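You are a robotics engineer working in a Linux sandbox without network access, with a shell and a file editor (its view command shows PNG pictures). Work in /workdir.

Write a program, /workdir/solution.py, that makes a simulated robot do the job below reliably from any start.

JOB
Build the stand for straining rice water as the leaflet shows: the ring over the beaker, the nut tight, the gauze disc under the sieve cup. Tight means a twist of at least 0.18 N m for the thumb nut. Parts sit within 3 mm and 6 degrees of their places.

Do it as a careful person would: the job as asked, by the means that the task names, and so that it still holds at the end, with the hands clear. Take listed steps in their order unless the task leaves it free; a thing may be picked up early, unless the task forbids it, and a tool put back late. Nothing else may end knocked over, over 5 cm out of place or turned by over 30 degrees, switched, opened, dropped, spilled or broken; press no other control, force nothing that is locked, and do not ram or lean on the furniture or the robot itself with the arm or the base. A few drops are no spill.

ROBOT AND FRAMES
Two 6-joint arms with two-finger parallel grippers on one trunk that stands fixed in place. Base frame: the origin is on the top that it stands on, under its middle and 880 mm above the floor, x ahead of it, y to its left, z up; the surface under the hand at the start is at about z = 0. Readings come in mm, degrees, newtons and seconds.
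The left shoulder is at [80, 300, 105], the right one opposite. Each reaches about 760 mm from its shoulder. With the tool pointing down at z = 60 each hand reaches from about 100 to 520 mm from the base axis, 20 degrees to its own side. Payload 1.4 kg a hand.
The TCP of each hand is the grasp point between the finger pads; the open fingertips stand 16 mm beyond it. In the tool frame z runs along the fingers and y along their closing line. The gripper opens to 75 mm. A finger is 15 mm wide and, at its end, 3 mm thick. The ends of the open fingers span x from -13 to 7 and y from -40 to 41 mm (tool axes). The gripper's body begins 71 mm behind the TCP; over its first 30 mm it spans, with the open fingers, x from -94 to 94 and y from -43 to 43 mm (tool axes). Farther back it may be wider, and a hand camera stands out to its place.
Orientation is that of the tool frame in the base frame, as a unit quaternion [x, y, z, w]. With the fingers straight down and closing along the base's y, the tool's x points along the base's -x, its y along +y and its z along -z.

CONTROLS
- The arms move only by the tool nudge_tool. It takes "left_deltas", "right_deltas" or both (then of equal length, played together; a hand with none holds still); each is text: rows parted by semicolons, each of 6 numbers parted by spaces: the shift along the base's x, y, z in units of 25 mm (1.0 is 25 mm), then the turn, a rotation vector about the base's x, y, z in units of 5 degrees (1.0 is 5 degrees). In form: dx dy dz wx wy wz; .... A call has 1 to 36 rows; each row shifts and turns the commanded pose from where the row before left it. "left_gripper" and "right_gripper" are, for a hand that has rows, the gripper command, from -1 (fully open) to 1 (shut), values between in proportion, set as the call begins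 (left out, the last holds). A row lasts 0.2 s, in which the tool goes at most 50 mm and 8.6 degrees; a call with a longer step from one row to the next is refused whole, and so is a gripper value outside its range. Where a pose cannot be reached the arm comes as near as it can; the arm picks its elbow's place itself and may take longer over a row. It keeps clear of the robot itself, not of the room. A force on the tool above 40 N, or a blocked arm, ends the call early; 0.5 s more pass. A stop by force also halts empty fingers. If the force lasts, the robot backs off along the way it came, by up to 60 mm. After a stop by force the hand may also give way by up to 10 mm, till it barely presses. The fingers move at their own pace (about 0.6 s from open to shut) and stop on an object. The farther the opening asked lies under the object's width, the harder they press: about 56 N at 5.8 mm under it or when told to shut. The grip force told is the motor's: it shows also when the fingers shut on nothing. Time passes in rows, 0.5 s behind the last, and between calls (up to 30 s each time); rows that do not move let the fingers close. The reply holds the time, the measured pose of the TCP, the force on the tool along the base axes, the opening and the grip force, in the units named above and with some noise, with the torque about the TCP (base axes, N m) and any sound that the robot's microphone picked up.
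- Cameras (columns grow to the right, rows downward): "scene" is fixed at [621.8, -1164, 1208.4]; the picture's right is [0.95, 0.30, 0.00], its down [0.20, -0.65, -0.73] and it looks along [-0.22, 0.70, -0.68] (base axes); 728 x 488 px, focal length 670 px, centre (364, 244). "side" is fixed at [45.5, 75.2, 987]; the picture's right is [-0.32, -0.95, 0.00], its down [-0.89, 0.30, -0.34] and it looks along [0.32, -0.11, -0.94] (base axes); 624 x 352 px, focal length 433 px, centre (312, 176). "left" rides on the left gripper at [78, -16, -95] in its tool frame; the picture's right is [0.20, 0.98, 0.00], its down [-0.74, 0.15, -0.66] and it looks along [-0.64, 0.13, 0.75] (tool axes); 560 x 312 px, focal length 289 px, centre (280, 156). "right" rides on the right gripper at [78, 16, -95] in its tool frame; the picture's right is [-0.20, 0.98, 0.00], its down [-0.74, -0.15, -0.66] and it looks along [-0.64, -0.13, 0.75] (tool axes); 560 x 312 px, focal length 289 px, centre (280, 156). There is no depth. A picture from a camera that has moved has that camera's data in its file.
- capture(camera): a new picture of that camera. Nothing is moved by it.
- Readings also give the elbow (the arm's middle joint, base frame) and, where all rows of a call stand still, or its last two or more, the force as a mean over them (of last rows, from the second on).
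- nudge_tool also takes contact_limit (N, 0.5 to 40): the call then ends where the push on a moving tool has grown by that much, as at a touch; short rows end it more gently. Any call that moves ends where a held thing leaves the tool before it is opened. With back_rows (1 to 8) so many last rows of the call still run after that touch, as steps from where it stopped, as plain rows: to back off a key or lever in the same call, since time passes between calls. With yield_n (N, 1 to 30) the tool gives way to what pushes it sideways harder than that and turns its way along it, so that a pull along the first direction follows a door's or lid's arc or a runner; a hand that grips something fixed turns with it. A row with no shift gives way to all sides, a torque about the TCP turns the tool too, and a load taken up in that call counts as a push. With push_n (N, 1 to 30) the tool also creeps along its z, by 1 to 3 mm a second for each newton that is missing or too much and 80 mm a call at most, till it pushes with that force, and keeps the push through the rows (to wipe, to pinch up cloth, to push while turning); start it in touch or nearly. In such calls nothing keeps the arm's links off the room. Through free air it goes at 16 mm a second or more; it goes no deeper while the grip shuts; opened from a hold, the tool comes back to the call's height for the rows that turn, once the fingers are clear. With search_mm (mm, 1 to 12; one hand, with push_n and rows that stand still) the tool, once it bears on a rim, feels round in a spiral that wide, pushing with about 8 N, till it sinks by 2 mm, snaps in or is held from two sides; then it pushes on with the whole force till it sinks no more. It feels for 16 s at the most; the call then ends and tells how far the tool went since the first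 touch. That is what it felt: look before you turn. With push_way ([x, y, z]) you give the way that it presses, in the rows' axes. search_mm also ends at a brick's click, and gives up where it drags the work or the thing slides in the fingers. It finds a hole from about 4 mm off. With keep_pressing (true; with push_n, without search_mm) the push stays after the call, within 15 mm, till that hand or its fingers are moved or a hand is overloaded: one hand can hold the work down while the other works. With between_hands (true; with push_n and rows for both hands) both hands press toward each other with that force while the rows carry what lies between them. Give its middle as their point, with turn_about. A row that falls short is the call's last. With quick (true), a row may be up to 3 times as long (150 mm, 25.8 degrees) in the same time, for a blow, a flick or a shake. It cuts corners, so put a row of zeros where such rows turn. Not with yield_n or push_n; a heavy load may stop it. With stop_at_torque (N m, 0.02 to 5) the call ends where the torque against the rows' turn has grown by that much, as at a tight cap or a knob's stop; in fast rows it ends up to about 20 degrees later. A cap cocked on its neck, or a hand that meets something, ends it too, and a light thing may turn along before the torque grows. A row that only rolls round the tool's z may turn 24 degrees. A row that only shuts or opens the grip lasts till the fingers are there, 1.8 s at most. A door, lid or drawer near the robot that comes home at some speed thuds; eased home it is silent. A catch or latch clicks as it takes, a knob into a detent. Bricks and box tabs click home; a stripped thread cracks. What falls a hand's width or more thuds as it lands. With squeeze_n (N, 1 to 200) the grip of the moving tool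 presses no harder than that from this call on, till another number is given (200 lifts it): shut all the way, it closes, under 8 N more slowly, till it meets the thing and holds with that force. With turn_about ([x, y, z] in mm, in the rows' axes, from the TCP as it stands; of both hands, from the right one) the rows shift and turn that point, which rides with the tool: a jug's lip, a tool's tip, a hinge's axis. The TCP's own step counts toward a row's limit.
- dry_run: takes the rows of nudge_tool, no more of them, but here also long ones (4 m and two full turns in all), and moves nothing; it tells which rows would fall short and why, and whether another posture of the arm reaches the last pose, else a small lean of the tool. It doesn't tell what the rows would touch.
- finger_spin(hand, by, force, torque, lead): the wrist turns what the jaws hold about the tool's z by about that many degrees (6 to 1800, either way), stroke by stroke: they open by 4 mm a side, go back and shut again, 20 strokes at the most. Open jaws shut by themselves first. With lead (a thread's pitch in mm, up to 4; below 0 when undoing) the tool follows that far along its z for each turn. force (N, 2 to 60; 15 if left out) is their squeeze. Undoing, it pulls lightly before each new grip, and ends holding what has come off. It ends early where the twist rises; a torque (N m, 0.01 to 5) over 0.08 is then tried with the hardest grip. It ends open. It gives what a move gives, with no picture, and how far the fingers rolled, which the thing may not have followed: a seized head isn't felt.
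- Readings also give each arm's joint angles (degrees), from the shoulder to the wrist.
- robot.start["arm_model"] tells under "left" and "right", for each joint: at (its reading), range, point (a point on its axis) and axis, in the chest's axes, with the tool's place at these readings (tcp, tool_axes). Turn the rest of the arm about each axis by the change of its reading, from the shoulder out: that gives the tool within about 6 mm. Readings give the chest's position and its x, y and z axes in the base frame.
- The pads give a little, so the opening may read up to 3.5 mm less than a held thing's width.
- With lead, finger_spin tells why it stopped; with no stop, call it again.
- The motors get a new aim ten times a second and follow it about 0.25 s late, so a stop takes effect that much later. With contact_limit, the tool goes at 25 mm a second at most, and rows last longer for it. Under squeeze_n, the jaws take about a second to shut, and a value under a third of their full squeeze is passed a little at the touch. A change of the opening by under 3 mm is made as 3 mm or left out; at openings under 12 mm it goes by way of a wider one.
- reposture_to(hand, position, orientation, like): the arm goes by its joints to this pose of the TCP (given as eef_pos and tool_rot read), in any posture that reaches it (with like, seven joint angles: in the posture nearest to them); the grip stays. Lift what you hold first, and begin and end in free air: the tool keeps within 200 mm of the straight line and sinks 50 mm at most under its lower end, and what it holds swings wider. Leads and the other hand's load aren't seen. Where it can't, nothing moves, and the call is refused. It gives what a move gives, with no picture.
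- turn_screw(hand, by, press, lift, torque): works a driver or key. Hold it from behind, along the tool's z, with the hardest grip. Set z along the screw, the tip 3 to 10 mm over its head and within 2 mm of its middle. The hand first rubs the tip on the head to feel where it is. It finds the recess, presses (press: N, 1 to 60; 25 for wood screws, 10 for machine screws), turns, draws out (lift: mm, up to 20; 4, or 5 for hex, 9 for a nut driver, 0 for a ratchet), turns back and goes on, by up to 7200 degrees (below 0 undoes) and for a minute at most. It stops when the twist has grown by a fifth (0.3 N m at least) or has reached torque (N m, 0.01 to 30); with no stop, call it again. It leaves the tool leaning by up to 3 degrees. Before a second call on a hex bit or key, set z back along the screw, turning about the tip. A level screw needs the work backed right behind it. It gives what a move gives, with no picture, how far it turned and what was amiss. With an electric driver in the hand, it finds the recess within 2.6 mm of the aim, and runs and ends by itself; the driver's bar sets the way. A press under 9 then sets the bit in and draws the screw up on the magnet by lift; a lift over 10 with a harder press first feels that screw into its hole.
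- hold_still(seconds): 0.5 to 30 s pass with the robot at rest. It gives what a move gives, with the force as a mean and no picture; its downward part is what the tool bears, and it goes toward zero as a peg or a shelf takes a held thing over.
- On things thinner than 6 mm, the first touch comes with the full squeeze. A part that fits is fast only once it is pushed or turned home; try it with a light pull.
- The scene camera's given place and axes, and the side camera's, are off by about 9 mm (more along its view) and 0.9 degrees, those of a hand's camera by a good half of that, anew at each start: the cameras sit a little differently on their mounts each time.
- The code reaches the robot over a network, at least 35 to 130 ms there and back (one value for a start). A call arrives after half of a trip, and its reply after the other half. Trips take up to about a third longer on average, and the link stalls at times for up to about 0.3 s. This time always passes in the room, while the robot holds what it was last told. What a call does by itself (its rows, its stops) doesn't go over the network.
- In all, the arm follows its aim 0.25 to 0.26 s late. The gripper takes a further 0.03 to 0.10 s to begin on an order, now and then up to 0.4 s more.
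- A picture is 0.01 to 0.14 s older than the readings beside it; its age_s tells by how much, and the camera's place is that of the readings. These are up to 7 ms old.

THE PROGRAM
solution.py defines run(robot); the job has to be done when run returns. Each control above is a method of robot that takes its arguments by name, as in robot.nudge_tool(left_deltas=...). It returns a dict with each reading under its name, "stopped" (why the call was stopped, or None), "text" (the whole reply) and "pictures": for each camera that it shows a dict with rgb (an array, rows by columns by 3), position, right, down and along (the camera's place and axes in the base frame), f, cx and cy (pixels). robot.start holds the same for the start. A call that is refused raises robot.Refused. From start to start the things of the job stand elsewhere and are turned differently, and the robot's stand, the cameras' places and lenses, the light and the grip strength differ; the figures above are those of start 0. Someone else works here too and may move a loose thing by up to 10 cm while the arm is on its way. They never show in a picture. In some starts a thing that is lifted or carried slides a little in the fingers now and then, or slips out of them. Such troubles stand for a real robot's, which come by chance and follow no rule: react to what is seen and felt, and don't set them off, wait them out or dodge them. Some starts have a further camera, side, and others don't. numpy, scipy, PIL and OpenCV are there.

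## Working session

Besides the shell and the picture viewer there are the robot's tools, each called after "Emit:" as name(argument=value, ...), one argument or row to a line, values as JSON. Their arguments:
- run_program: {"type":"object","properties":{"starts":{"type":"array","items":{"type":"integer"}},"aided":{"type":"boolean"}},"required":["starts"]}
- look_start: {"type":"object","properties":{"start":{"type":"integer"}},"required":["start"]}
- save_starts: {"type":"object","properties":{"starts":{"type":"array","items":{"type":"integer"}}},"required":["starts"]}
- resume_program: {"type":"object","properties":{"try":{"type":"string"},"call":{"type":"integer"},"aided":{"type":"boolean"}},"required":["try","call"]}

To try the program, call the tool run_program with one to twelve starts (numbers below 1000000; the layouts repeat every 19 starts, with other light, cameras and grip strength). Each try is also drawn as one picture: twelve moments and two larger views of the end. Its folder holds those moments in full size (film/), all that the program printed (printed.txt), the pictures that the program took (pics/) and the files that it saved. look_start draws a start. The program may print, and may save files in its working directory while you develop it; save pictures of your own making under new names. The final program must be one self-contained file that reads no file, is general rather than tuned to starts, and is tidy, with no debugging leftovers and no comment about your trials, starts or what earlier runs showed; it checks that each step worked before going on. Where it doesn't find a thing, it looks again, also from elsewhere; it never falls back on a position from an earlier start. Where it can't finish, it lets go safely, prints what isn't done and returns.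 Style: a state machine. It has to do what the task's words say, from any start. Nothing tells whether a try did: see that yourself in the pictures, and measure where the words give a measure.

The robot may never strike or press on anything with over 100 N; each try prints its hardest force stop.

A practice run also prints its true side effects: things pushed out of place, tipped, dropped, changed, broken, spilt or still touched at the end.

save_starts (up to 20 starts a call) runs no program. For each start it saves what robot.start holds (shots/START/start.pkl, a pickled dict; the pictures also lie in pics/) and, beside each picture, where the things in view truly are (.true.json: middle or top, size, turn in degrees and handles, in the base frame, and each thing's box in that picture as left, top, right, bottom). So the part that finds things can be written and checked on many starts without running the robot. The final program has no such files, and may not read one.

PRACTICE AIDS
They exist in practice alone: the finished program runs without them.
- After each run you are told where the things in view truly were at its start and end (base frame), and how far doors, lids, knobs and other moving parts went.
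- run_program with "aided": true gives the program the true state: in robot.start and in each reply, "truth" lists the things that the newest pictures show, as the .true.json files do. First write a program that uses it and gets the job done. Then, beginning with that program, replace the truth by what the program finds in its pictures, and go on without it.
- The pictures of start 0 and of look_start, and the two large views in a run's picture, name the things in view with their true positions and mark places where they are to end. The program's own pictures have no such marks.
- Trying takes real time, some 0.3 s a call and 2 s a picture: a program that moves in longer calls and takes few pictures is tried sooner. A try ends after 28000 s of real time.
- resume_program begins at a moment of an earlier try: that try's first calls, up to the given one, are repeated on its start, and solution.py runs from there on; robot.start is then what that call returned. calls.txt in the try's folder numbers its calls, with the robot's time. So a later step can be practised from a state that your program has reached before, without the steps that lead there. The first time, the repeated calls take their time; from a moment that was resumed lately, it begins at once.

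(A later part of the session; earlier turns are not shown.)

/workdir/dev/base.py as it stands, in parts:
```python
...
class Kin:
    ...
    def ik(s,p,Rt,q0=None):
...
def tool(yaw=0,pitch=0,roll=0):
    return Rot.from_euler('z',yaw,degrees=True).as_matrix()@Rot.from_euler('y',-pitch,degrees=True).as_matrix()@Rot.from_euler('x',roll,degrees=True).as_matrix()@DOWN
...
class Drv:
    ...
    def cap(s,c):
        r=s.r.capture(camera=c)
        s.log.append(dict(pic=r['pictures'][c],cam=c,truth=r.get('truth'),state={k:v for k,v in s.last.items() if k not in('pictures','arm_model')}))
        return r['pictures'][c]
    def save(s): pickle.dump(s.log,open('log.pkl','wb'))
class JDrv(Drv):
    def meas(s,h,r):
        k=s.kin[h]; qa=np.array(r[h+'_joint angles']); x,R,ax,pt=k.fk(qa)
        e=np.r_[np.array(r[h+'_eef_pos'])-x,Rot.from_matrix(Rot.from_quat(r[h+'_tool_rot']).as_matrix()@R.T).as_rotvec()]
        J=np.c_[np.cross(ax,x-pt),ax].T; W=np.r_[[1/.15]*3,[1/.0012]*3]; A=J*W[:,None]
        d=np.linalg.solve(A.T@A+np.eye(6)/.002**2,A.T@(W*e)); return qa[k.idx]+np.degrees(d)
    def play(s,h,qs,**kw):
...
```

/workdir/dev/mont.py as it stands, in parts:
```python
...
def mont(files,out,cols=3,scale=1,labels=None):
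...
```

View /workdir/start0/pics/000_scene.png

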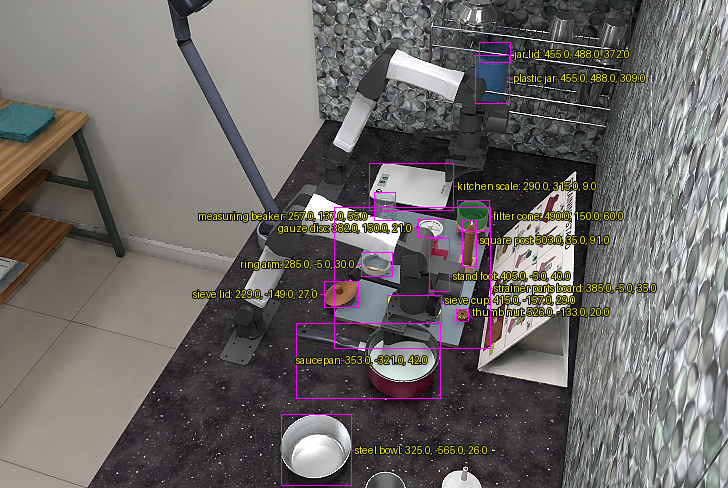

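```bash
cd /workdir && ls v | head -100; cat dev/t4.py dev/t5.py dev/mont.py dev/crop.py dev/fake.py; cat shots/0/pics/000_scene.true.json | head -c 3500; python3 -c "
import pickle
d=pickle.load(open('shots/0/start.pkl','rb'))
print(d.keys()); print(d['arm_model'])"
```

```text
a.png
b.png
m0.png
m1.png
m2.png
import sys,time; sys.path.insert(0,'dev')
from model0 import *; from mont import mont; import pickle
np.set_printoptions(precision=1,suppress=True,linewidth=200)
L=[e for e in pickle.load(open('runs/005_start25/log.pkl','rb')) if 'pic' in e]
it=items(P0); rng=np.random.default_rng(0); out=[];Ts=[]
for e in L:
    cam=Cam(e['pic']); t=time.time(); sig=np.r_[10,10,10,.05,.05,.05]; tot=np.zeros(6)
    for R,K,sc in((45,300,(12,8,6,4,3,2)),(15,60,(4,3,2,1.5)),(6,1,(1.5,1,1)),(4,1,(1,.8,.8))):
        C=[contour(cam,it,k,8 if K>100 else 5) for k in range(len(it))]; c={k:np.concatenate([x[k] for x in C]) for k in C[0]}
        S,W=edges(cam,c,R); J=-jac(cam,c['X'],c['n'],cam.T[:3,3])*sig
        x,k,H=solve(J,S,W,-tot,K,sc,rng); tot+=x; cam.T=moved(cam.T,x*sig)
    print(len(out),e['cam'],len(k),'%.2f'%k.mean(),cam.T[:3,3]-cam.T0[:3,3],Rot.from_matrix(cam.T[:3,:3]@cam.T0[:3,:3].T).as_rotvec(degrees=True),'%.1fs'%(time.time()-t))
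    out.append(draw(cam,it,scale=1)); Ts.append(cam.T)
pickle.dump(Ts,open('dev/T005.pkl','wb'))
mont(out[::3][:9],'v/a.png',3)
import sys,time; sys.path.insert(0,'dev')
from model0 import *; import model0; from mont import mont; import pickle
np.set_printoptions(precision=2,suppress=True,linewidth=200)
L=[e for e in pickle.load(open('runs/005_start25/log.pkl','rb')) if 'pic' in e]
Ts=pickle.load(open('dev/T005.pkl','rb'))
cams=[Cam(e['pic']) for e in L]
mask={}
for h in('left','right'):
    a=np.array([e['pic']['rgb'] for e in L if e['cam']==h]).astype(int); m=((a.max(3)-a.min(3)).max(0)<22)&(np.percentile(a.max(3),80,axis=0)<150)
    m=cv2.morphologyEx(m.astype(np.uint8),cv2.MORPH_CLOSE,np.ones((5,5))); m=cv2.morphologyEx(m,cv2.MORPH_OPEN,np.ones((5,5))); mask[h]=cv2.dilate(m,np.ones((9,9)))>0
for c,T in zip(cams,Ts): c.T=T
P=dict(P0); names=list(P); keys=list(POS); free=['lid','disc','nut','ring','cup']
off={k:np.zeros(3) for k in keys}
intr={h:np.zeros(4) for h in mask}
for R,sg in ((8,3),(6,2),(5,1.5),(4,1),(3,.8),(3,.7),(3,.6),(3,.6)):
    S=shapes(P); it=[(S[k],pose(np.array(POS[k])+off[k])) for k in keys]
    dV={}
    for n in names:
        S2=shapes(dict(P,**{n:P[n]+.01}))
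        for k in keys:
            d=(S2[k].V-S[k].V)/.01
            if np.abs(d).max()>0: dV[n,k]=d
    NP=len(names); D=NP+2*len(free)+8+6*len(cams); H=np.zeros((D,D)); g=np.zeros(D); res=[]
    for ci,(cam,e) in enumerate(zip(cams,L)):
        h=e['cam']; hi=int(h=='right')
        for ki,k in enumerate(keys):
            c=contour(cam,it,ki,3); ok=~mask[h][c['uv'][:,1].astype(int),c['uv'][:,0].astype(int)]; c={a:b[ok] for a,b in c.items()}
            if len(c['t'])==0: continue
            s,w=edges(cam,c,R); xn=(c['uv']-cam.c)/cam.f; rn=(xn*c['n']).sum(1)
            Ji=np.c_[rn*1.,c['n'],rn*(xn**2).sum(1)*10]; s=s-(Ji@intr[h])[:,None]
            kk=w*np.exp(-.5*(s/sg)**2); t=kk.sum(1); r=(kk*s).sum(1)/(t+1e-9); wt=t/(t+.2)
            J=np.zeros((len(r),D)); j=jac(cam,c['X'],c['n'],cam.T[:3,3]); J[:,D-6*len(cams)+6*ci:][:,:6]=-j
            J[:,NP+2*len(free)+4*hi:][:,:4]=Ji
            for ni,n in enumerate(names):
                if (n,k) in dV: d=dV[n,k]; J[:,ni]=(j[:,:3]*(d[c['ia']]*(1-c['t'][:,None])+d[c['ib']]*c['t'][:,None])).sum(1)
            if k in free: J[:,NP+2*free.index(k):][:,:2]=j[:,:2]
            H+=J.T@(J*wt[:,None]); g+=J.T@(wt*r); res.append(r[wt>.5])
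    H+=np.diag(np.r_[np.ones(NP+2*len(free))*.5,np.ones(8)*(1e6 if sg>.9 else .1),np.zeros(6*len(cams))+1e-3]); x=np.linalg.solve(H,g)*(1.5 if sg<2 else 1)
    for i,n in enumerate(names): P[n]+=x[i]
    for i,k in enumerate(free): off[k][:2]+=x[NP+2*i:][:2]
    for i,h in enumerate(('left','right')): intr[h]+=x[NP+2*len(free)+4*i:][:4]
    for i,c in enumerate(cams): c.T=moved(c.T,x[D-6*len(cams)+6*i:][:6])
    print(sg,np.concatenate(res).std(),len(np.concatenate(res)))
sd=np.sqrt(np.diag(np.linalg.inv(H)))*.4
print(' '.join('%s=%.2f(%.2f)'%(n,P[n],sd[i]) for i,n in enumerate(names))); print(off,intr)
pickle.dump(([c.T for c in cams],P,off),open('dev/BA005.pkl','wb'))
S=shapes(P); it=[(S[k],pose(np.array(POS[k])+off[k])) for k in keys]
from crop import crops
ims=[draw(c,it,scale=4) for c in cams]
sp=[(6,465,230,65),(12,260,190,75),(8,265,185,45),(27,268,115,45),(26,270,190,30),(13,260,175,70),(24,190,270,100),(7,385,270,60),(6,275,165,80),(5,265,160,70),(19,280,160,70),(17,270,205,60)]
ims=[cv2.dilate(np.where((i==(0,255,255)).all(2)[...,None],i,0).astype(np.uint8),np.ones((2,2)))|i for i in ims]
crops(ims,[(i,4*x,4*y,4*r) for i,x,y,r in sp],'v/a.png')
import sys
from PIL import Image, ImageDraw
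def mont(files,out,cols=3,scale=1,labels=None):
    ims=[Image.open(f).convert('RGB') if isinstance(f,str) else Image.fromarray(f) for f in files]
    w=int(max(i.size[0] for i in ims)*scale); h=int(max(i.size[1] for i in ims)*scale)
    rows=(len(ims)+cols-1)//cols
    M=Image.new('RGB',(w*cols,h*rows))
    for i,im in enumerate(ims):
        if scale!=1: im=im.resize((int(im.size[0]*scale),int(im.size[1]*scale)),Image.BICUBIC)
        lab=labels[i] if labels else (files[i].split('/')[-1] if isinstance(files[i],str) else str(i))
        ImageDraw.Draw(im).text((3,3),lab,fill=(255,255,0))
        M.paste(im,(w*(i%cols),h*(i//cols)))
    M.save(out)
if __name__=='__main__':
    mont(sys.argv[4:],sys.argv[1],int(sys.argv[2]),float(sys.argv[3]))
import sys; sys.path.insert(0,'/workdir/dev')
from mont import *; import pickle, numpy as np, cv2
def crops(ims,spec,out,cols=4,size=440,gamma=0.8):
    o=[];lab=[]
    for i,x,y,r in spec:
        im=ims[i]; M=np.array([[size/(2*r),0,-(x-r)*size/(2*r)],[0,size/(2*r),-(y-r)*size/(2*r)]])
        c=cv2.warpAffine(im,M,(size,size),flags=cv2.INTER_CUBIC)
        o.append((255*(c/255.)**gamma).astype(np.uint8)); lab.append(str(i))
    mont(o,out,cols,1,lab)
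if __name__=='__main__':
    L=[e for e in pickle.load(open('/workdir/runs/005_start25/log.pkl','rb')) if 'pic' in e]
    ims=[np.ascontiguousarray(e['pic']['rgb'][::-1,::-1]) for e in L]
    crops(ims,[(6,465,230,65),(12,260,190,75),(8,265,185,45),(27,268,115,45),(26,270,190,30),(13,245,195,50),(24,150,270,70),(15,270,180,80),(6,275,165,80),(5,265,160,70),(19,280,160,70),(17,270,205,60)],'/workdir/v/a.png')
import pickle,numpy as np,runpy
class F:
    class Refused(Exception): pass
    start=pickle.load(open('shots/6/start.pkl','rb'))
    def __getattr__(s,n): return lambda **k: s.start
runpy.run_path('solution.py')['run'](F())
{"time_s": 0.0, "things": [{"name": "square post", "centre": [503.0, 35.0, 91.0], "size": [22.0, 22.0, 158.0], "yaw": -90.0, "tilt": 0, "foot_top_z": [12.0, 170.0], "box": [462, 220, 476, 266]}, {"name": "measuring beaker", "centre": [257.0, 137.0, 55.0], "size": [57.0, 57.0, 85.0], "yaw": 13.0, "tilt": 0, "foot_top_z": [12.0, 97.0], "box": [374, 192, 395, 220]}, {"name": "ring arm", "centre": [285.0, -5.0, 30.0], "size": [127.0, 78.0, 20.0], "yaw": -90.0, "tilt": 0, "foot_top_z": [20.0, 40.0], "box": [361, 252, 392, 276]}, {"name": "filter cone", "centre": [490.0, 150.0, 60.0], "size": [78.0, 78.0, 92.0], "yaw": -90.0, "tilt": 0, "foot_top_z": [14.0, 106.0], "box": [457, 200, 489, 231]}, {"name": "gauze disc", "centre": [382.0, 150.0, 21.0], "size": [68.0, 68.0, 18.0], "yaw": -90.0, "tilt": 0, "foot_top_z": [12.0, 30.0], "box": [418, 219, 443, 237]}, {"name": "sieve cup", "centre": [415.0, -157.0, 29.0], "size": [127.0, 83.0, 34.0], "yaw": 0.0, "tilt": 0, "foot_top_z": [12.0, 46.0], "box": [387, 295, 441, 323]}, {"name": "sieve lid", "centre": [229.0, -149.0, 27.0], "size": [86.0, 86.0, 31.0], "yaw": 77.0, "tilt": 21, "foot_top_z": [-6.0, 59.0],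 "box": [324, 281, 358, 307]}, {"name": "thumb nut", "centre": [526.0, -133.0, 20.0], "size": [28.0, 28.0, 16.0], "yaw": 75.0, "tilt": 0, "foot_top_z": [12.0, 28.0], "box": [456, 309, 468, 321]}, {"name": "saucepan", "centre": [353.0, -321.0, 42.0], "size": [313.0, 161.0, 84.0], "yaw": -175.0, "tilt": 0, "foot_top_z": [0.0, 84.0], "handles": [[265.0, -328.0, 73.0]], "box": [296, 323, 440, 398]}, {"name": "kitchen scale", "centre": [290.0, 315.0, 9.0], "size": [170.0, 220.0, 18.0], "yaw": -88.0, "tilt": 0, "foot_top_z": [0.0, 18.0], "box": [369, 163, 453, 210]}, {"name": "kitchen scale tare button", "centre": [206.0, 257.0, 19.0], "handles": [[206.0, 257.0, 21.0]], "moves": "slides", "axis": [0.0, 0.0, -1.0], "now": -0.0, "shut_open": [0.0, 2.0]}, {"name": "plastic jar", "centre": [455.0, 488.0, 309.0], "size": [84.0, 84.0, 137.0], "yaw": -90.0, "tilt": 0, "foot_top_z": [240.0, 377.0], "box": [475, 55, 509, 103]}, {"name": "steel bowl", "centre": [325.0, -565.0, 26.0], "size": [132.0, 132.0, 53.0], "yaw": -90.0, "tilt": 0, "foot_top_z": [0.0, 53.0], "box": [281, 414, 351, 485]}, {"name": "stand foot", "centre": [405.0, -5.0, 40.0], "size": [150.0, 90.0, 56.0], "yaw": -90.0, "tilt": 0, "foot_top_z": [12.0, 68.0], "box": [429, 238, 449, 291]}, {"name": "strainer parts board", "centre": [385.0, -5.0, 35.0], "size": [420.0, 300.0, 70.0], "yaw": -90.0, "tilt": 0, "foot_top_z": [0.0, 70.0], "box": [334, 207, 490, 348]}, {"name": "jar lid", "centre": [455.0, 488.0, 372.0], "size": [80.0, 80.0, 16.0], "yaw": -90.0, "tilt": 0, "foot_top_z": [364.0, 380.0], "box": [479, 42, 510, 62]}]}dict_keys(['stopped', 'text', 't', 'left_eef_pos', 'left_tool_rot', 'left_force', 'left_wrist_torque', 'left_gripper_width', 'left_grip_force', 'left_joint angles', 'left_elbow', 'right_eef_pos', 'right_tool_rot',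 'right_force', 'right_wrist_torque', 'right_gripper_width', 'right_grip_force', 'right_joint angles', 'right_elbow', 'chest position', 'chest axes', 'pictures', 'arm_model'])
{'left': {'at': [0.55, 24.78, 0.0, 76.46, 78.53, 88.67, 1.07], 'range': [[-148.0, 173.0], [-88.0, 118.0], [0.0, 0.0], [2.0, 175.0], [-88.0, 88.0], [2.0, 178.0], [-118.0, 118.0]], 'point': [[60.0, 300.0, -40.9], [80.0, 299.8, 0.0], [80.0, 299.8, 0.0], [190.6, 298.7, 239.7], [442.6, 296.3, 250.8], [482.4, 295.9, 177.0], [443.1, 295.5, 141.6]], 'axis': [[0.0, 0.0, -1.0], [0.0097, 1.0, 0.0], [0.0, 0.0, 0.0], [0.0097, 1.0, 0.0], [0.0097, 1.0, 0.0], [0.9999, -0.0097, 0.0041], [-0.0039, 0.0232, 0.9997]], 'slides': [False, False, False, False, False, False, False], 'tcp': [399.6, 292.0, 10.4], 'tool_axes': [[-1.0, -0.009, -0.0037], [-0.0089, 0.9997, -0.0233], [0.0039, -0.0232, -0.9997]]}, 'right': {'at': [0.48, 25.58, 0.0, 73.82, 80.91, 89.01, 0.98], 'range': [[-148.0, 173.0], [-88.0, 118.0], [0.0, 0.0], [2.0, 175.0], [-88.0, 88.0], [2.0, 178.0], [-118.0, 118.0]], 'point': [[60.0, -300.0, -40.9], [80.0, -299.8, 0.0], [80.0, -299.8, 0.0], [194.0, -298.9, 238.2], [445.5, -296.8, 257.3], [484.6, -296.5, 183.1], [444.9, -296.2, 148.0]], 'axis': [[0.0, 0.0, 1.0], [-0.0083, 1.0, 0.0], [0.0, 0.0, 0.0], [-0.0083, 1.0, 0.0], [-0.0083, 1.0, 0.0], [-1.0, -0.0083, 0.0055], [-0.0057, 0.0172, -0.9998]], 'slides': [False, False, False, False, False, False, False], 'tcp': [400.1, -293.5, 17.3], 'tool_axes': [[-0.9999, 0.0087, 0.0058], [0.0088, 0.9998, 0.0171], [-0.0057, 0.0172, -0.9998]]}}
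```

```bash
cd /workdir && python3 -c "
import sys; sys.path.insert(0,'dev')
import pickle,numpy as np
from mont import mont
L=[e for e in pickle.load(open('runs/005_start25/log.pkl','rb')) if 'pic' in e]
ims=[np.ascontiguousarray(e['pic']['rgb'][::-1,::-1]) for e in L]
mont([ims[i] for i in (0,3,6,8,12,15,19,24,27)],'v/a.png',3)
for i in (0,3,6,8,12,15,19,24,27): print(i,L[i]['cam'],np.round(L[i]['pic']['position']),np.round(L[i]['pic']['along'],2), L[i]['pic'].keys())
"; ls runs/003_start6 runs/003_start6/pics
```

```text
0 left [134. 199. 246.] [ 0.58 -0.28 -0.77] dict_keys(['position', 'right', 'down', 'along', 'f', 'cx', 'cy', 'age_s', 'rgb'])
3 left [261. 166. 214.] [ 0.55 -0.14 -0.83] dict_keys(['position', 'right', 'down', 'along', 'f', 'cx', 'cy', 'age_s', 'rgb'])
6 left [274. 194. 137.] [ 0.93 -0.2  -0.3 ] dict_keys(['position', 'right', 'down', 'along', 'f', 'cx', 'cy', 'age_s', 'rgb'])
8 left [342. 116. 243.] [ 0.81 -0.42 -0.41] dict_keys(['position', 'right', 'down', 'along', 'f', 'cx', 'cy', 'age_s', 'rgb'])
12 left [338. 174. 222.] [ 0.25 -0.69 -0.68] dict_keys(['position', 'right', 'down', 'along', 'f', 'cx', 'cy', 'age_s', 'rgb'])
15 left [ 85.  36. 182.] [ 0.82 -0.14 -0.55] dict_keys(['position', 'right', 'down', 'along', 'f', 'cx', 'cy', 'age_s', 'rgb'])
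19 right [ 270. -311.  172.] [ 0.54  0.66 -0.52] dict_keys(['position', 'right', 'down', 'along', 'f', 'cx', 'cy', 'age_s', 'rgb'])
24 right [181. -47. 158.] [ 0.88  0.17 -0.44] dict_keys(['position', 'right', 'down', 'along', 'f', 'cx', 'cy', 'age_s', 'rgb'])
27 right [338. -49. 205.] [ 0.82  0.42 -0.39] dict_keys(['position', 'right', 'down', 'along', 'f', 'cx', 'cy', 'age_s', 'rgb'])
runs/003_start6:
calls.txt
film
film.png
log.pkl
pics
printed.txt
solution.py

runs/003_start6/pics:
000_left.json
000_left.png
000_right.json
000_right.png
000_scene.json
000_scene.png
000_side.json
000_side.png
002_left.json
002_left.png
004_left.json
004_left.png
007_left.json
007_left.png
009_left.json
009_left.png
011_left.json
011_left.png
013_left.json
013_left.png
016_left.json
016_left.png
018_left.json
018_left.png
020_left.json
020_left.png
022_left.json
022_left.png
026_right.json
026_right.png
028_right.json
028_right.png
031_right.json
031_right.png
033_right.json
033_right.png
```

View /workdir/v/a.png

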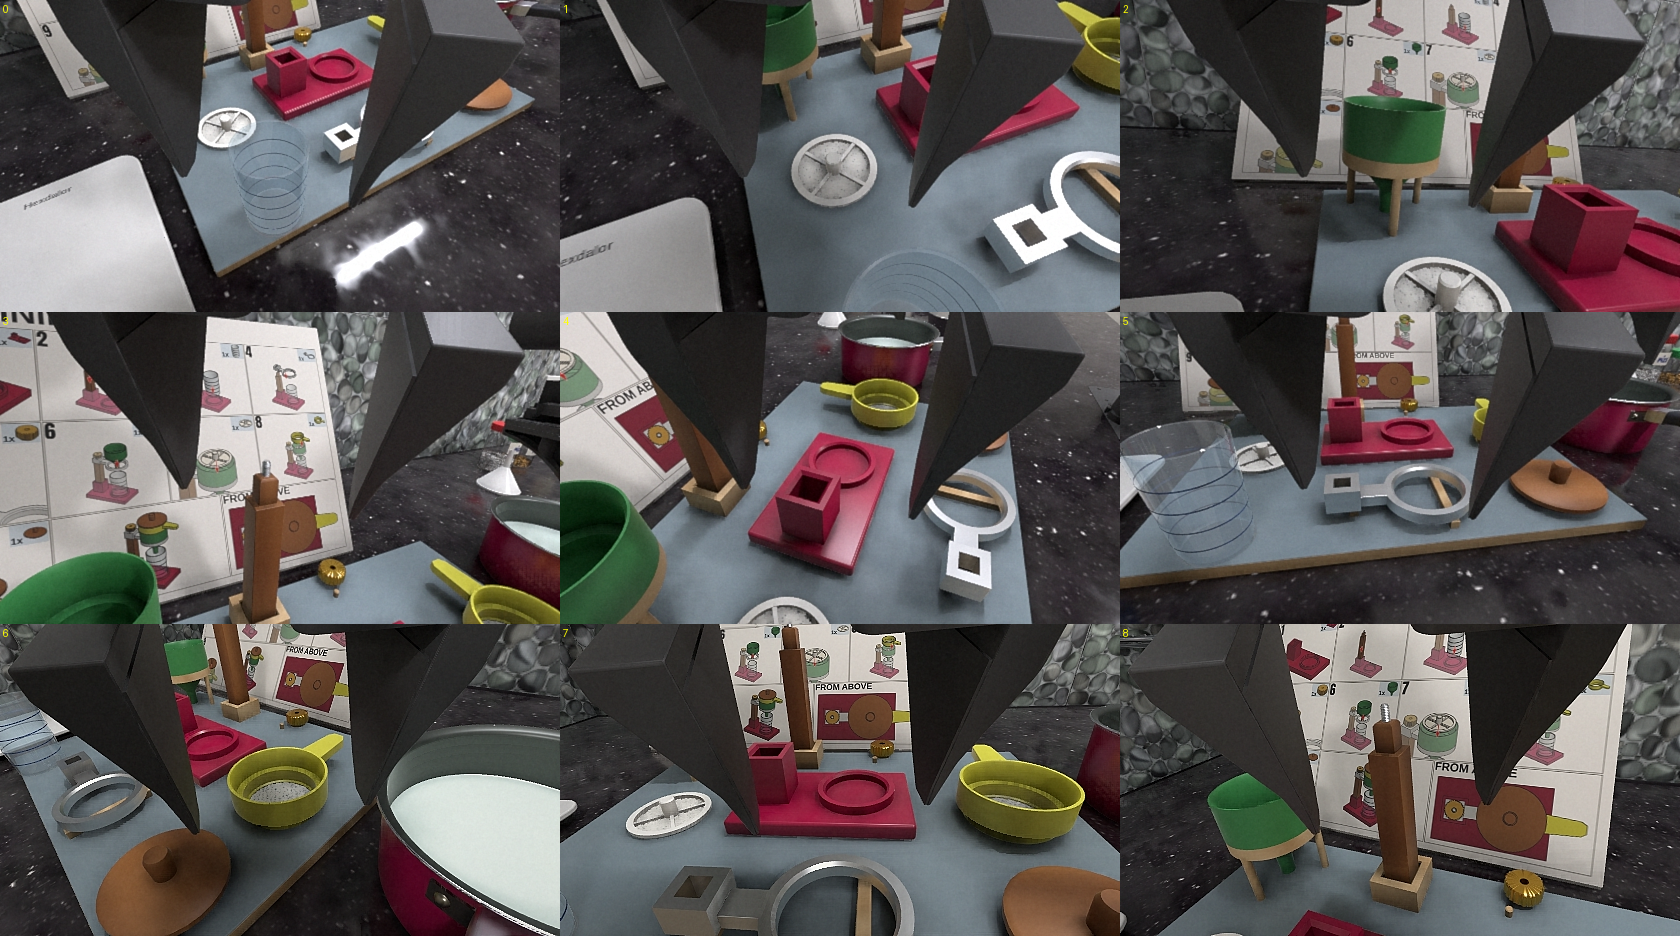

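```bash
cd /workdir && python3 -c "
import sys; sys.path.insert(0,'dev')
import pickle,numpy as np
from mont import mont
L=[e for e in pickle.load(open('runs/007_start25/log.pkl','rb')) if 'pic' in e]
ims=[(255*(np.ascontiguousarray(e['pic']['rgb'][::-1,::-1])/255.)**.6).astype(np.uint8) for e in L]
print(len(L))
mont([ims[i] for i in (0,2,4,-5,-4,-3,-2,-1)],'v/a.png',2,1.6)
for i,e in enumerate(L): print(i,e['cam'],e['state']['left_gripper_width'],e['state']['left_eef_pos'],e['state']['left_tool_rot'],np.round(e['pic']['position']),np.round(e['pic']['along'],2))
"
```

```text
15
0 left 75.0 [238.8, 297.7, 79.8] [-0.005, 0.986, 0.004, -0.169] [196. 279. 195.] [ 0.35  0.15 -0.92]
1 left 50.0 [238.7, 297.8, 79.6] [-0.005, 0.986, 0.004, -0.169] [196. 279. 195.] [ 0.35  0.15 -0.92]
2 left 25.0 [238.6, 297.8, 79.5] [-0.006, 0.986, 0.003, -0.169] [196. 279. 195.] [ 0.35  0.15 -0.92]
3 left 10.9 [238.5, 297.9, 79.4] [-0.006, 0.985, 0.003, -0.17] [196. 280. 195.] [ 0.35  0.15 -0.92]
4 left 0.0 [238.4, 298.0, 79.4] [-0.006, 0.985, 0.003, -0.17] [196. 280. 195.] [ 0.35  0.15 -0.92]
5 right 75.0 [241.0, 297.9, 154.8] [-0.006, 0.999, -0.001, 0.038] [207. -81. 244.] [ 0.72 -0.12 -0.68]
6 right 75.0 [241.0, 297.9, 154.8] [-0.006, 0.999, -0.001, 0.038] [206. -80. 244.] [ 0.72 -0.12 -0.68]
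7 right 75.0 [241.0, 297.9, 154.8] [-0.006, 0.999, -0.001, 0.038] [206. -80. 244.] [ 0.72 -0.12 -0.68]
8 right 75.0 [241.0, 297.9, 154.8] [-0.006, 0.999, -0.001, 0.038] [206. -80. 244.] [ 0.72 -0.12 -0.68]
9 right 75.0 [241.0, 297.9, 154.8] [-0.006, 0.999, -0.001, 0.038] [206. -80. 244.] [ 0.72 -0.13 -0.68]
10 right 75.0 [331.3, 95.2, 150.0] [0.176, 0.983, -0.008, 0.053] [ 245. -228.  203.] [ 0.32  0.87 -0.36]
11 right 75.0 [331.3, 95.0, 150.1] [0.176, 0.983, -0.008, 0.053] [ 297. -236.  188.] [0.15 0.99 0.06]
12 right 75.0 [336.2, 88.7, 149.0] [0.661, 0.749, -0.02, 0.043] [ 298. -235.  189.] [0.14 0.99 0.08]
13 right 11.1 [327.9, 87.8, 143.7] [0.012, 0.988, 0.006, 0.156] [ 298. -235.  189.] [0.14 0.99 0.08]
14 right 74.8 [328.7, 91.0, 150.7] [-0.333, 0.943, -0.002, 0.011] [ 299. -235.  189.] [0.14 0.99 0.08]
```

View /workdir/v/a.png

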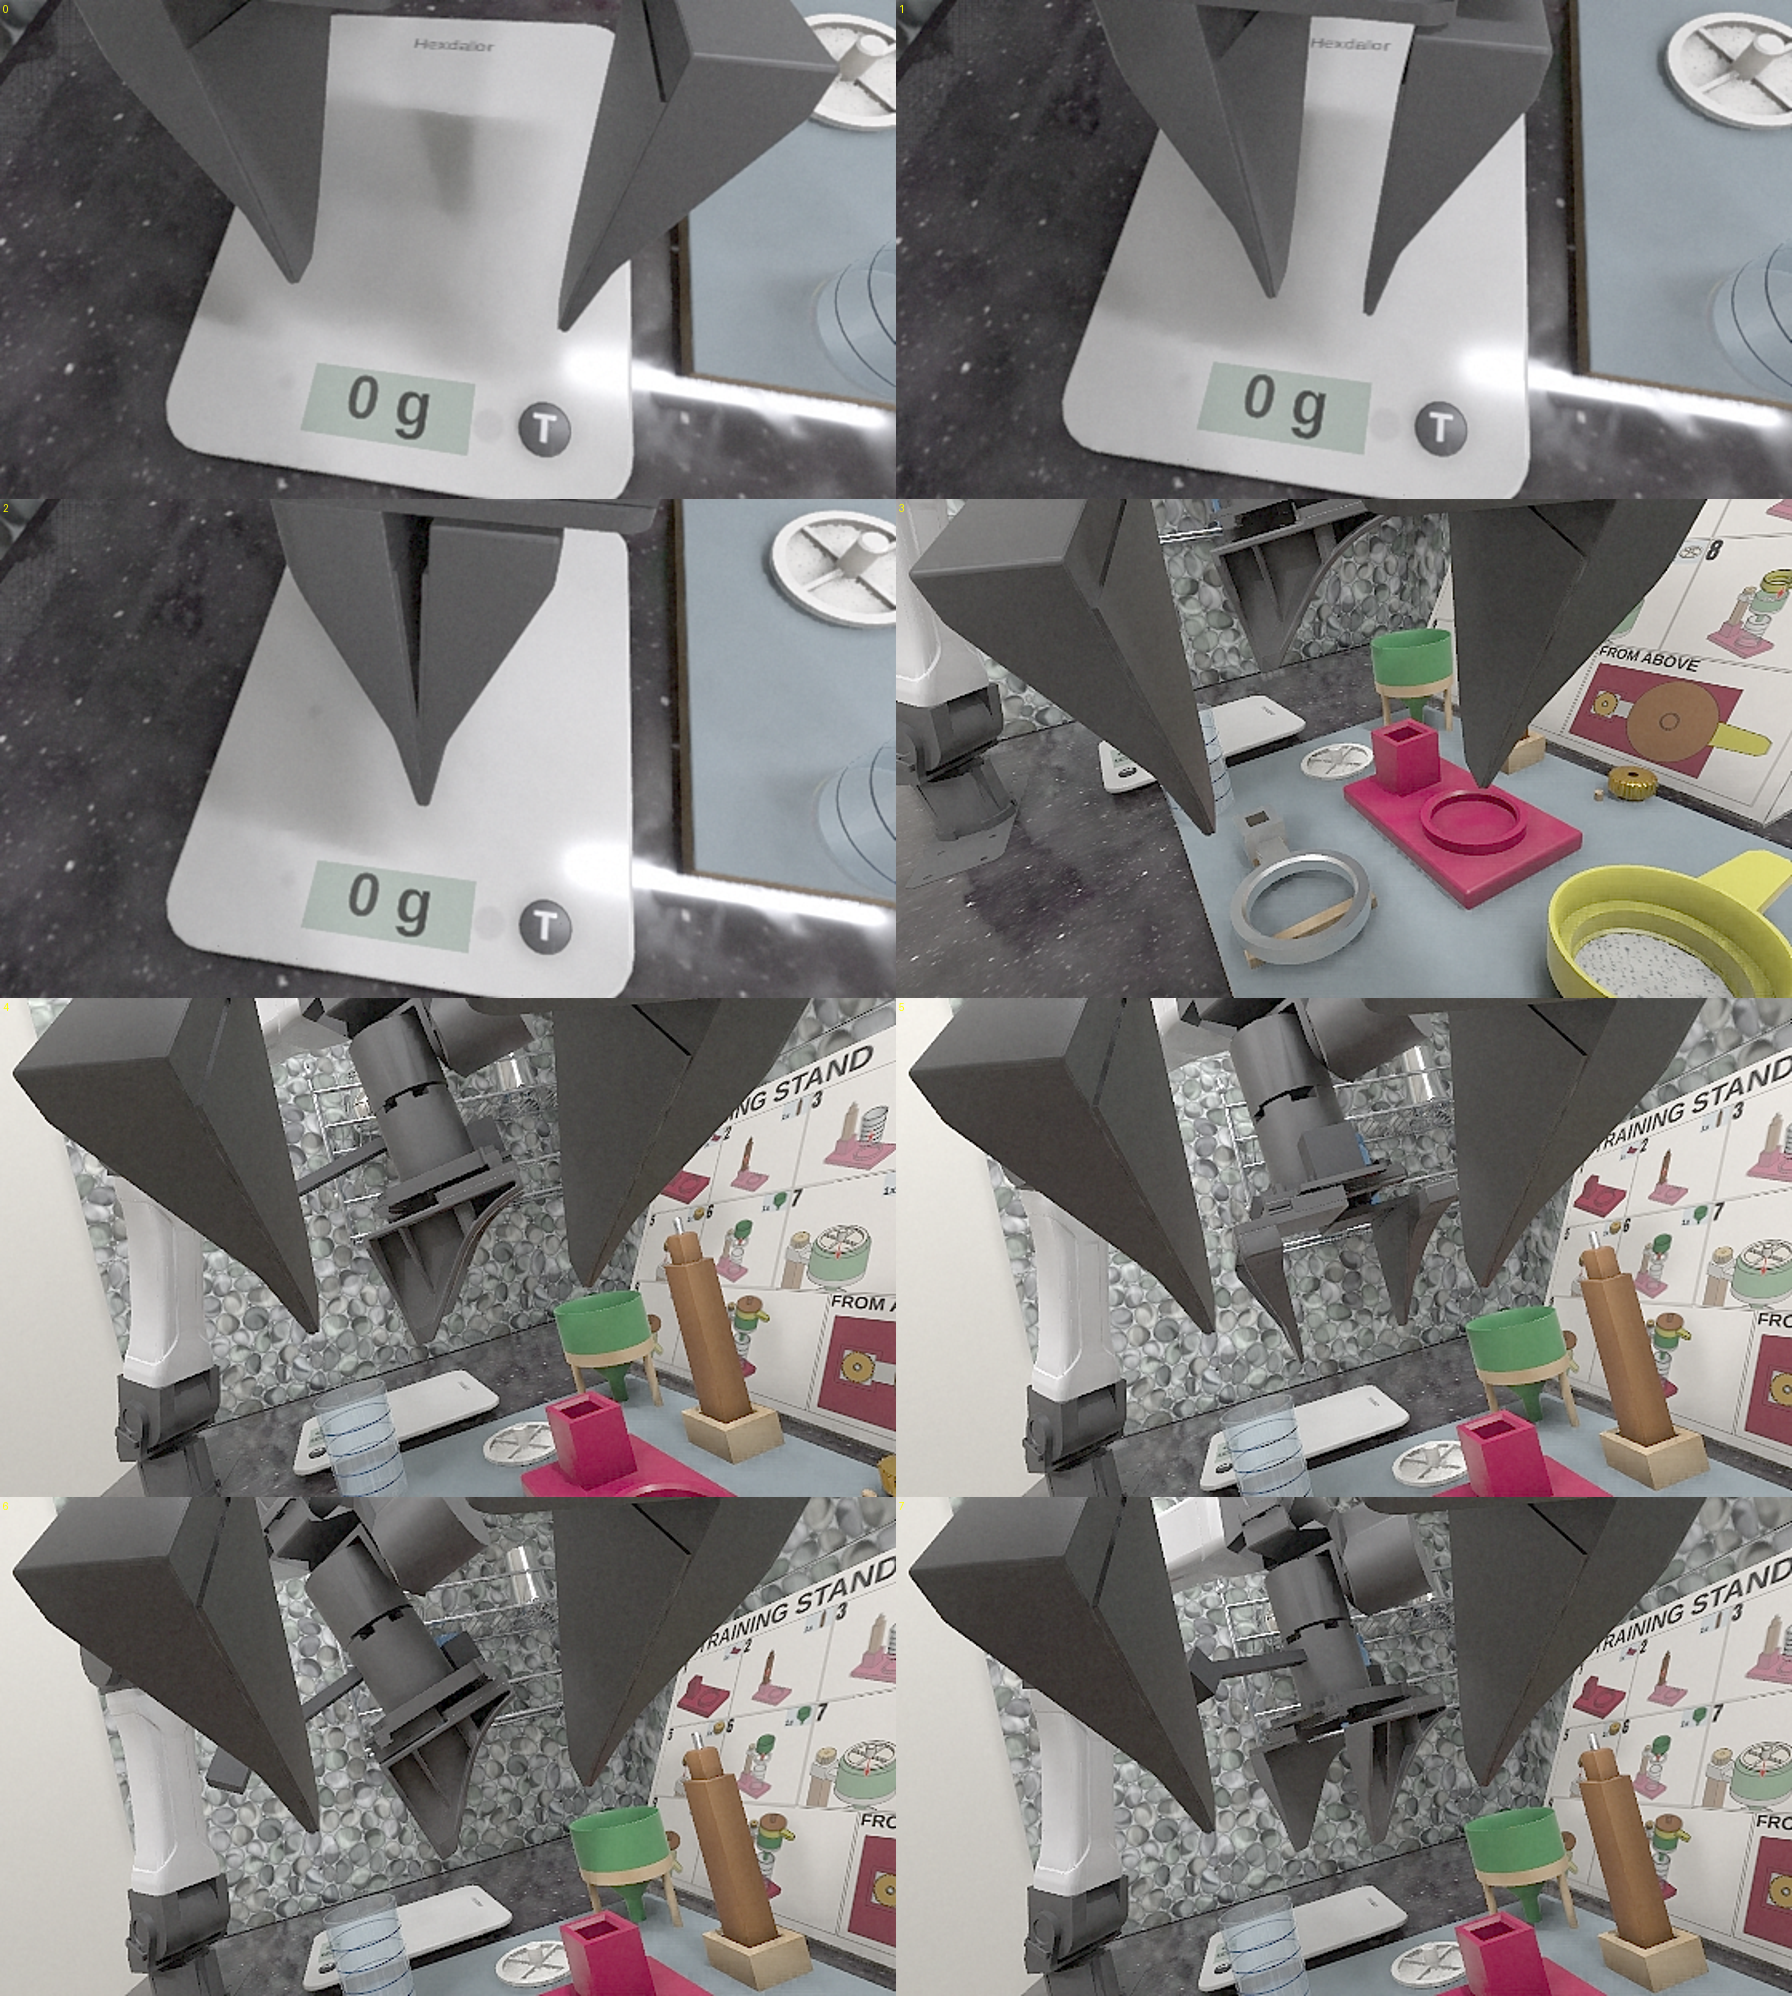

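```bash
cd /workdir && cat > /tmp/exp.py <<'EOF'
def run(robot):
    d=JDrv(robot); h='left'; k=d.kin[h]
    B=np.array([t['centre'] for t in robot.start['truth'] if t['name']=='stand foot'][0]); 
    p=np.array(robot.start[h+'_eef_pos']); d.rep(h,p+[-60,0,50],tool(0,15))
    P=B+[-75,85,120]; R=tool(-42,12); P[2]=150
    d.rep(h,P,R); q7,_=k.ik(P,R); q0=q7[k.idx]
    D=np.array([.45,1.4,1.,1.5,.85,1.]); cur=[q0.copy()]
    def go(q,n,tag,pic=True):
        qs=[cur[0]+(q-cur[0])*(i+1)/n for i in range(n)]; r=d.play(h,qs); cur[0]=q.copy(); m=d.meas(h,r)
        if pic:
            d.cap(h); d.log[-1].update(cmd=q.copy(),q=m,tag=tag)
        return m
    sg=np.array([1,1,-1,1,1,1.]); big=np.array([1.2,2,2,3,3,3.])
    for rep in range(2):
        for s in (sg,-sg):
            go(q0-s*(big+D),6,'',False)
            m=go(q0+s*D,12,'arrive')
            go(m,2,'relax')
            go(m-s*D*.6,2,'rev.6')
            if rep==0:
                for f in (0,.25,.5,.75,1.): go(m-s*(D+f*big*.4),2,'rev+%.2f'%f)
            else:
                go(m+s*D,2,'fwd0')
                for f in (.25,.5,.75,1.): go(m+s*(D+f*big*.4),2,'fwd+%.2f'%f)
    d.save()
EOF
cat dev/base.py /tmp/exp.py > solution.py; python3 -c "
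import pickle
for s in (25,3):
    import json; j=json.load(open('shots/%d/pics/000_scene.true.json'%s)); print([(t['name'],t['centre']) for t in j['things'] if 'foot' in t['name'] or 'beaker' in t['name']])"
```

```text
[('measuring beaker', [260.0, 138.0, 55.0]), ('stand foot', [405.0, -5.0, 40.0])]
[('measuring beaker', [262.0, 125.0, 55.0]), ('stand foot', [405.0, -5.0, 40.0])]
```

Emit:
run_program(
  starts=[25],
  aided=true,
)

```text
start 25: the program ran to its end; ended at 53 s after 70 calls; force stops 0; side effects: none; picture: runs/010_start25/film.png
truly, at the start (base frame, mm): square post middle [503.0, 35.0, 91.0], turned -90.0 degrees; measuring beaker middle [260.0, 138.0, 55.0], turned 158.0 degrees; ring arm middle [285.0, -5.0, 30.0], turned -90.0 degrees; filter cone middle [490.0, 150.0, 60.0], turned -90.0 degrees; gauze disc middle [386.0, 133.0, 21.0], turned -54.0 degrees; sieve cup middle [415.0, -157.0, 29.0], turned 0.0 degrees; sieve lid middle [285.0, -157.0, 28.0], turned -90.0 degrees; thumb nut middle [524.0, -59.0, 20.0], turned -45.0 degrees; saucepan middle [353.0, -321.0, 42.0], turned -175.0 degrees; kitchen scale middle [290.0, 315.0, 9.0], turned -88.0 degrees; kitchen scale tare button middle [206.0, 257.0, 19.0], slid to -0.0 (shut 0.0, open 2.0); plastic jar middle [455.0, 488.0, 309.0], turned -90.0 degrees; steel bowl middle [325.0, -565.0, 26.0], turned -90.0 degrees; stand foot middle [405.0, -5.0, 40.0], turned -90.0 degrees; strainer parts board middle [385.0, -5.0, 35.0], turned -90.0 degrees; strainer leaflet middle [664.0, 85.0, 133.0], turned -92.0 degrees
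truly, at the end (base frame, mm): square post middle [503.0, 35.0, 91.0], turned -90.0 degrees; measuring beaker middle [294.0, 98.0, 55.0], turned 158.0 degrees; ring arm middle [285.0, -5.0, 30.0], turned -90.0 degrees; filter cone middle [490.0, 150.0, 60.0], turned -90.0 degrees; gauze disc middle [386.0, 133.0, 21.0], turned -54.0 degrees; sieve cup middle [415.0, -157.0, 29.0], turned 0.0 degrees; sieve lid middle [285.0, -157.0, 28.0], turned -90.0 degrees; thumb nut middle [524.0, -59.0, 20.0], turned -45.0 degrees; saucepan middle [353.0, -321.0, 42.0], turned -175.0 degrees; stand foot middle [405.0, -5.0, 40.0], turned -90.0 degrees; strainer parts board middle [385.0, -5.0, 35.0], turned -90.0 degrees; kitchen scale middle [290.0, 315.0, 9.0], turned -88.0 degrees; steel bowl middle [325.0, -565.0, 26.0], turned -90.0 degrees; strainer leaflet middle [664.0, 85.0, 133.0], turned -92.0 degrees; funnel middle [615.0, -550.0, 41.0], turned -50.0 degrees; steel tumbler middle [485.0, -635.0, 48.0], turned -90.0 degrees
truly, parts that move: kitchen scale tare button slides from 0 (shut) to 2 (open) mm: -0 at the start, -0 to -0 on the way, -0 at the end
rep left cmd [339.2 292.1 164.9] d [-5.2  0.4  5.3] dR [-0.9  1.  -0. ] None 1.1 F [1.3, 0.2, 1.0] w 75.0
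rep left cmd [330.  80. 150.] d [-3.2  0.8  0.1] dR [-0.4  0.   0.9] None 2.3 F [-2.6, 1.1, -1.4] w 75.0
```

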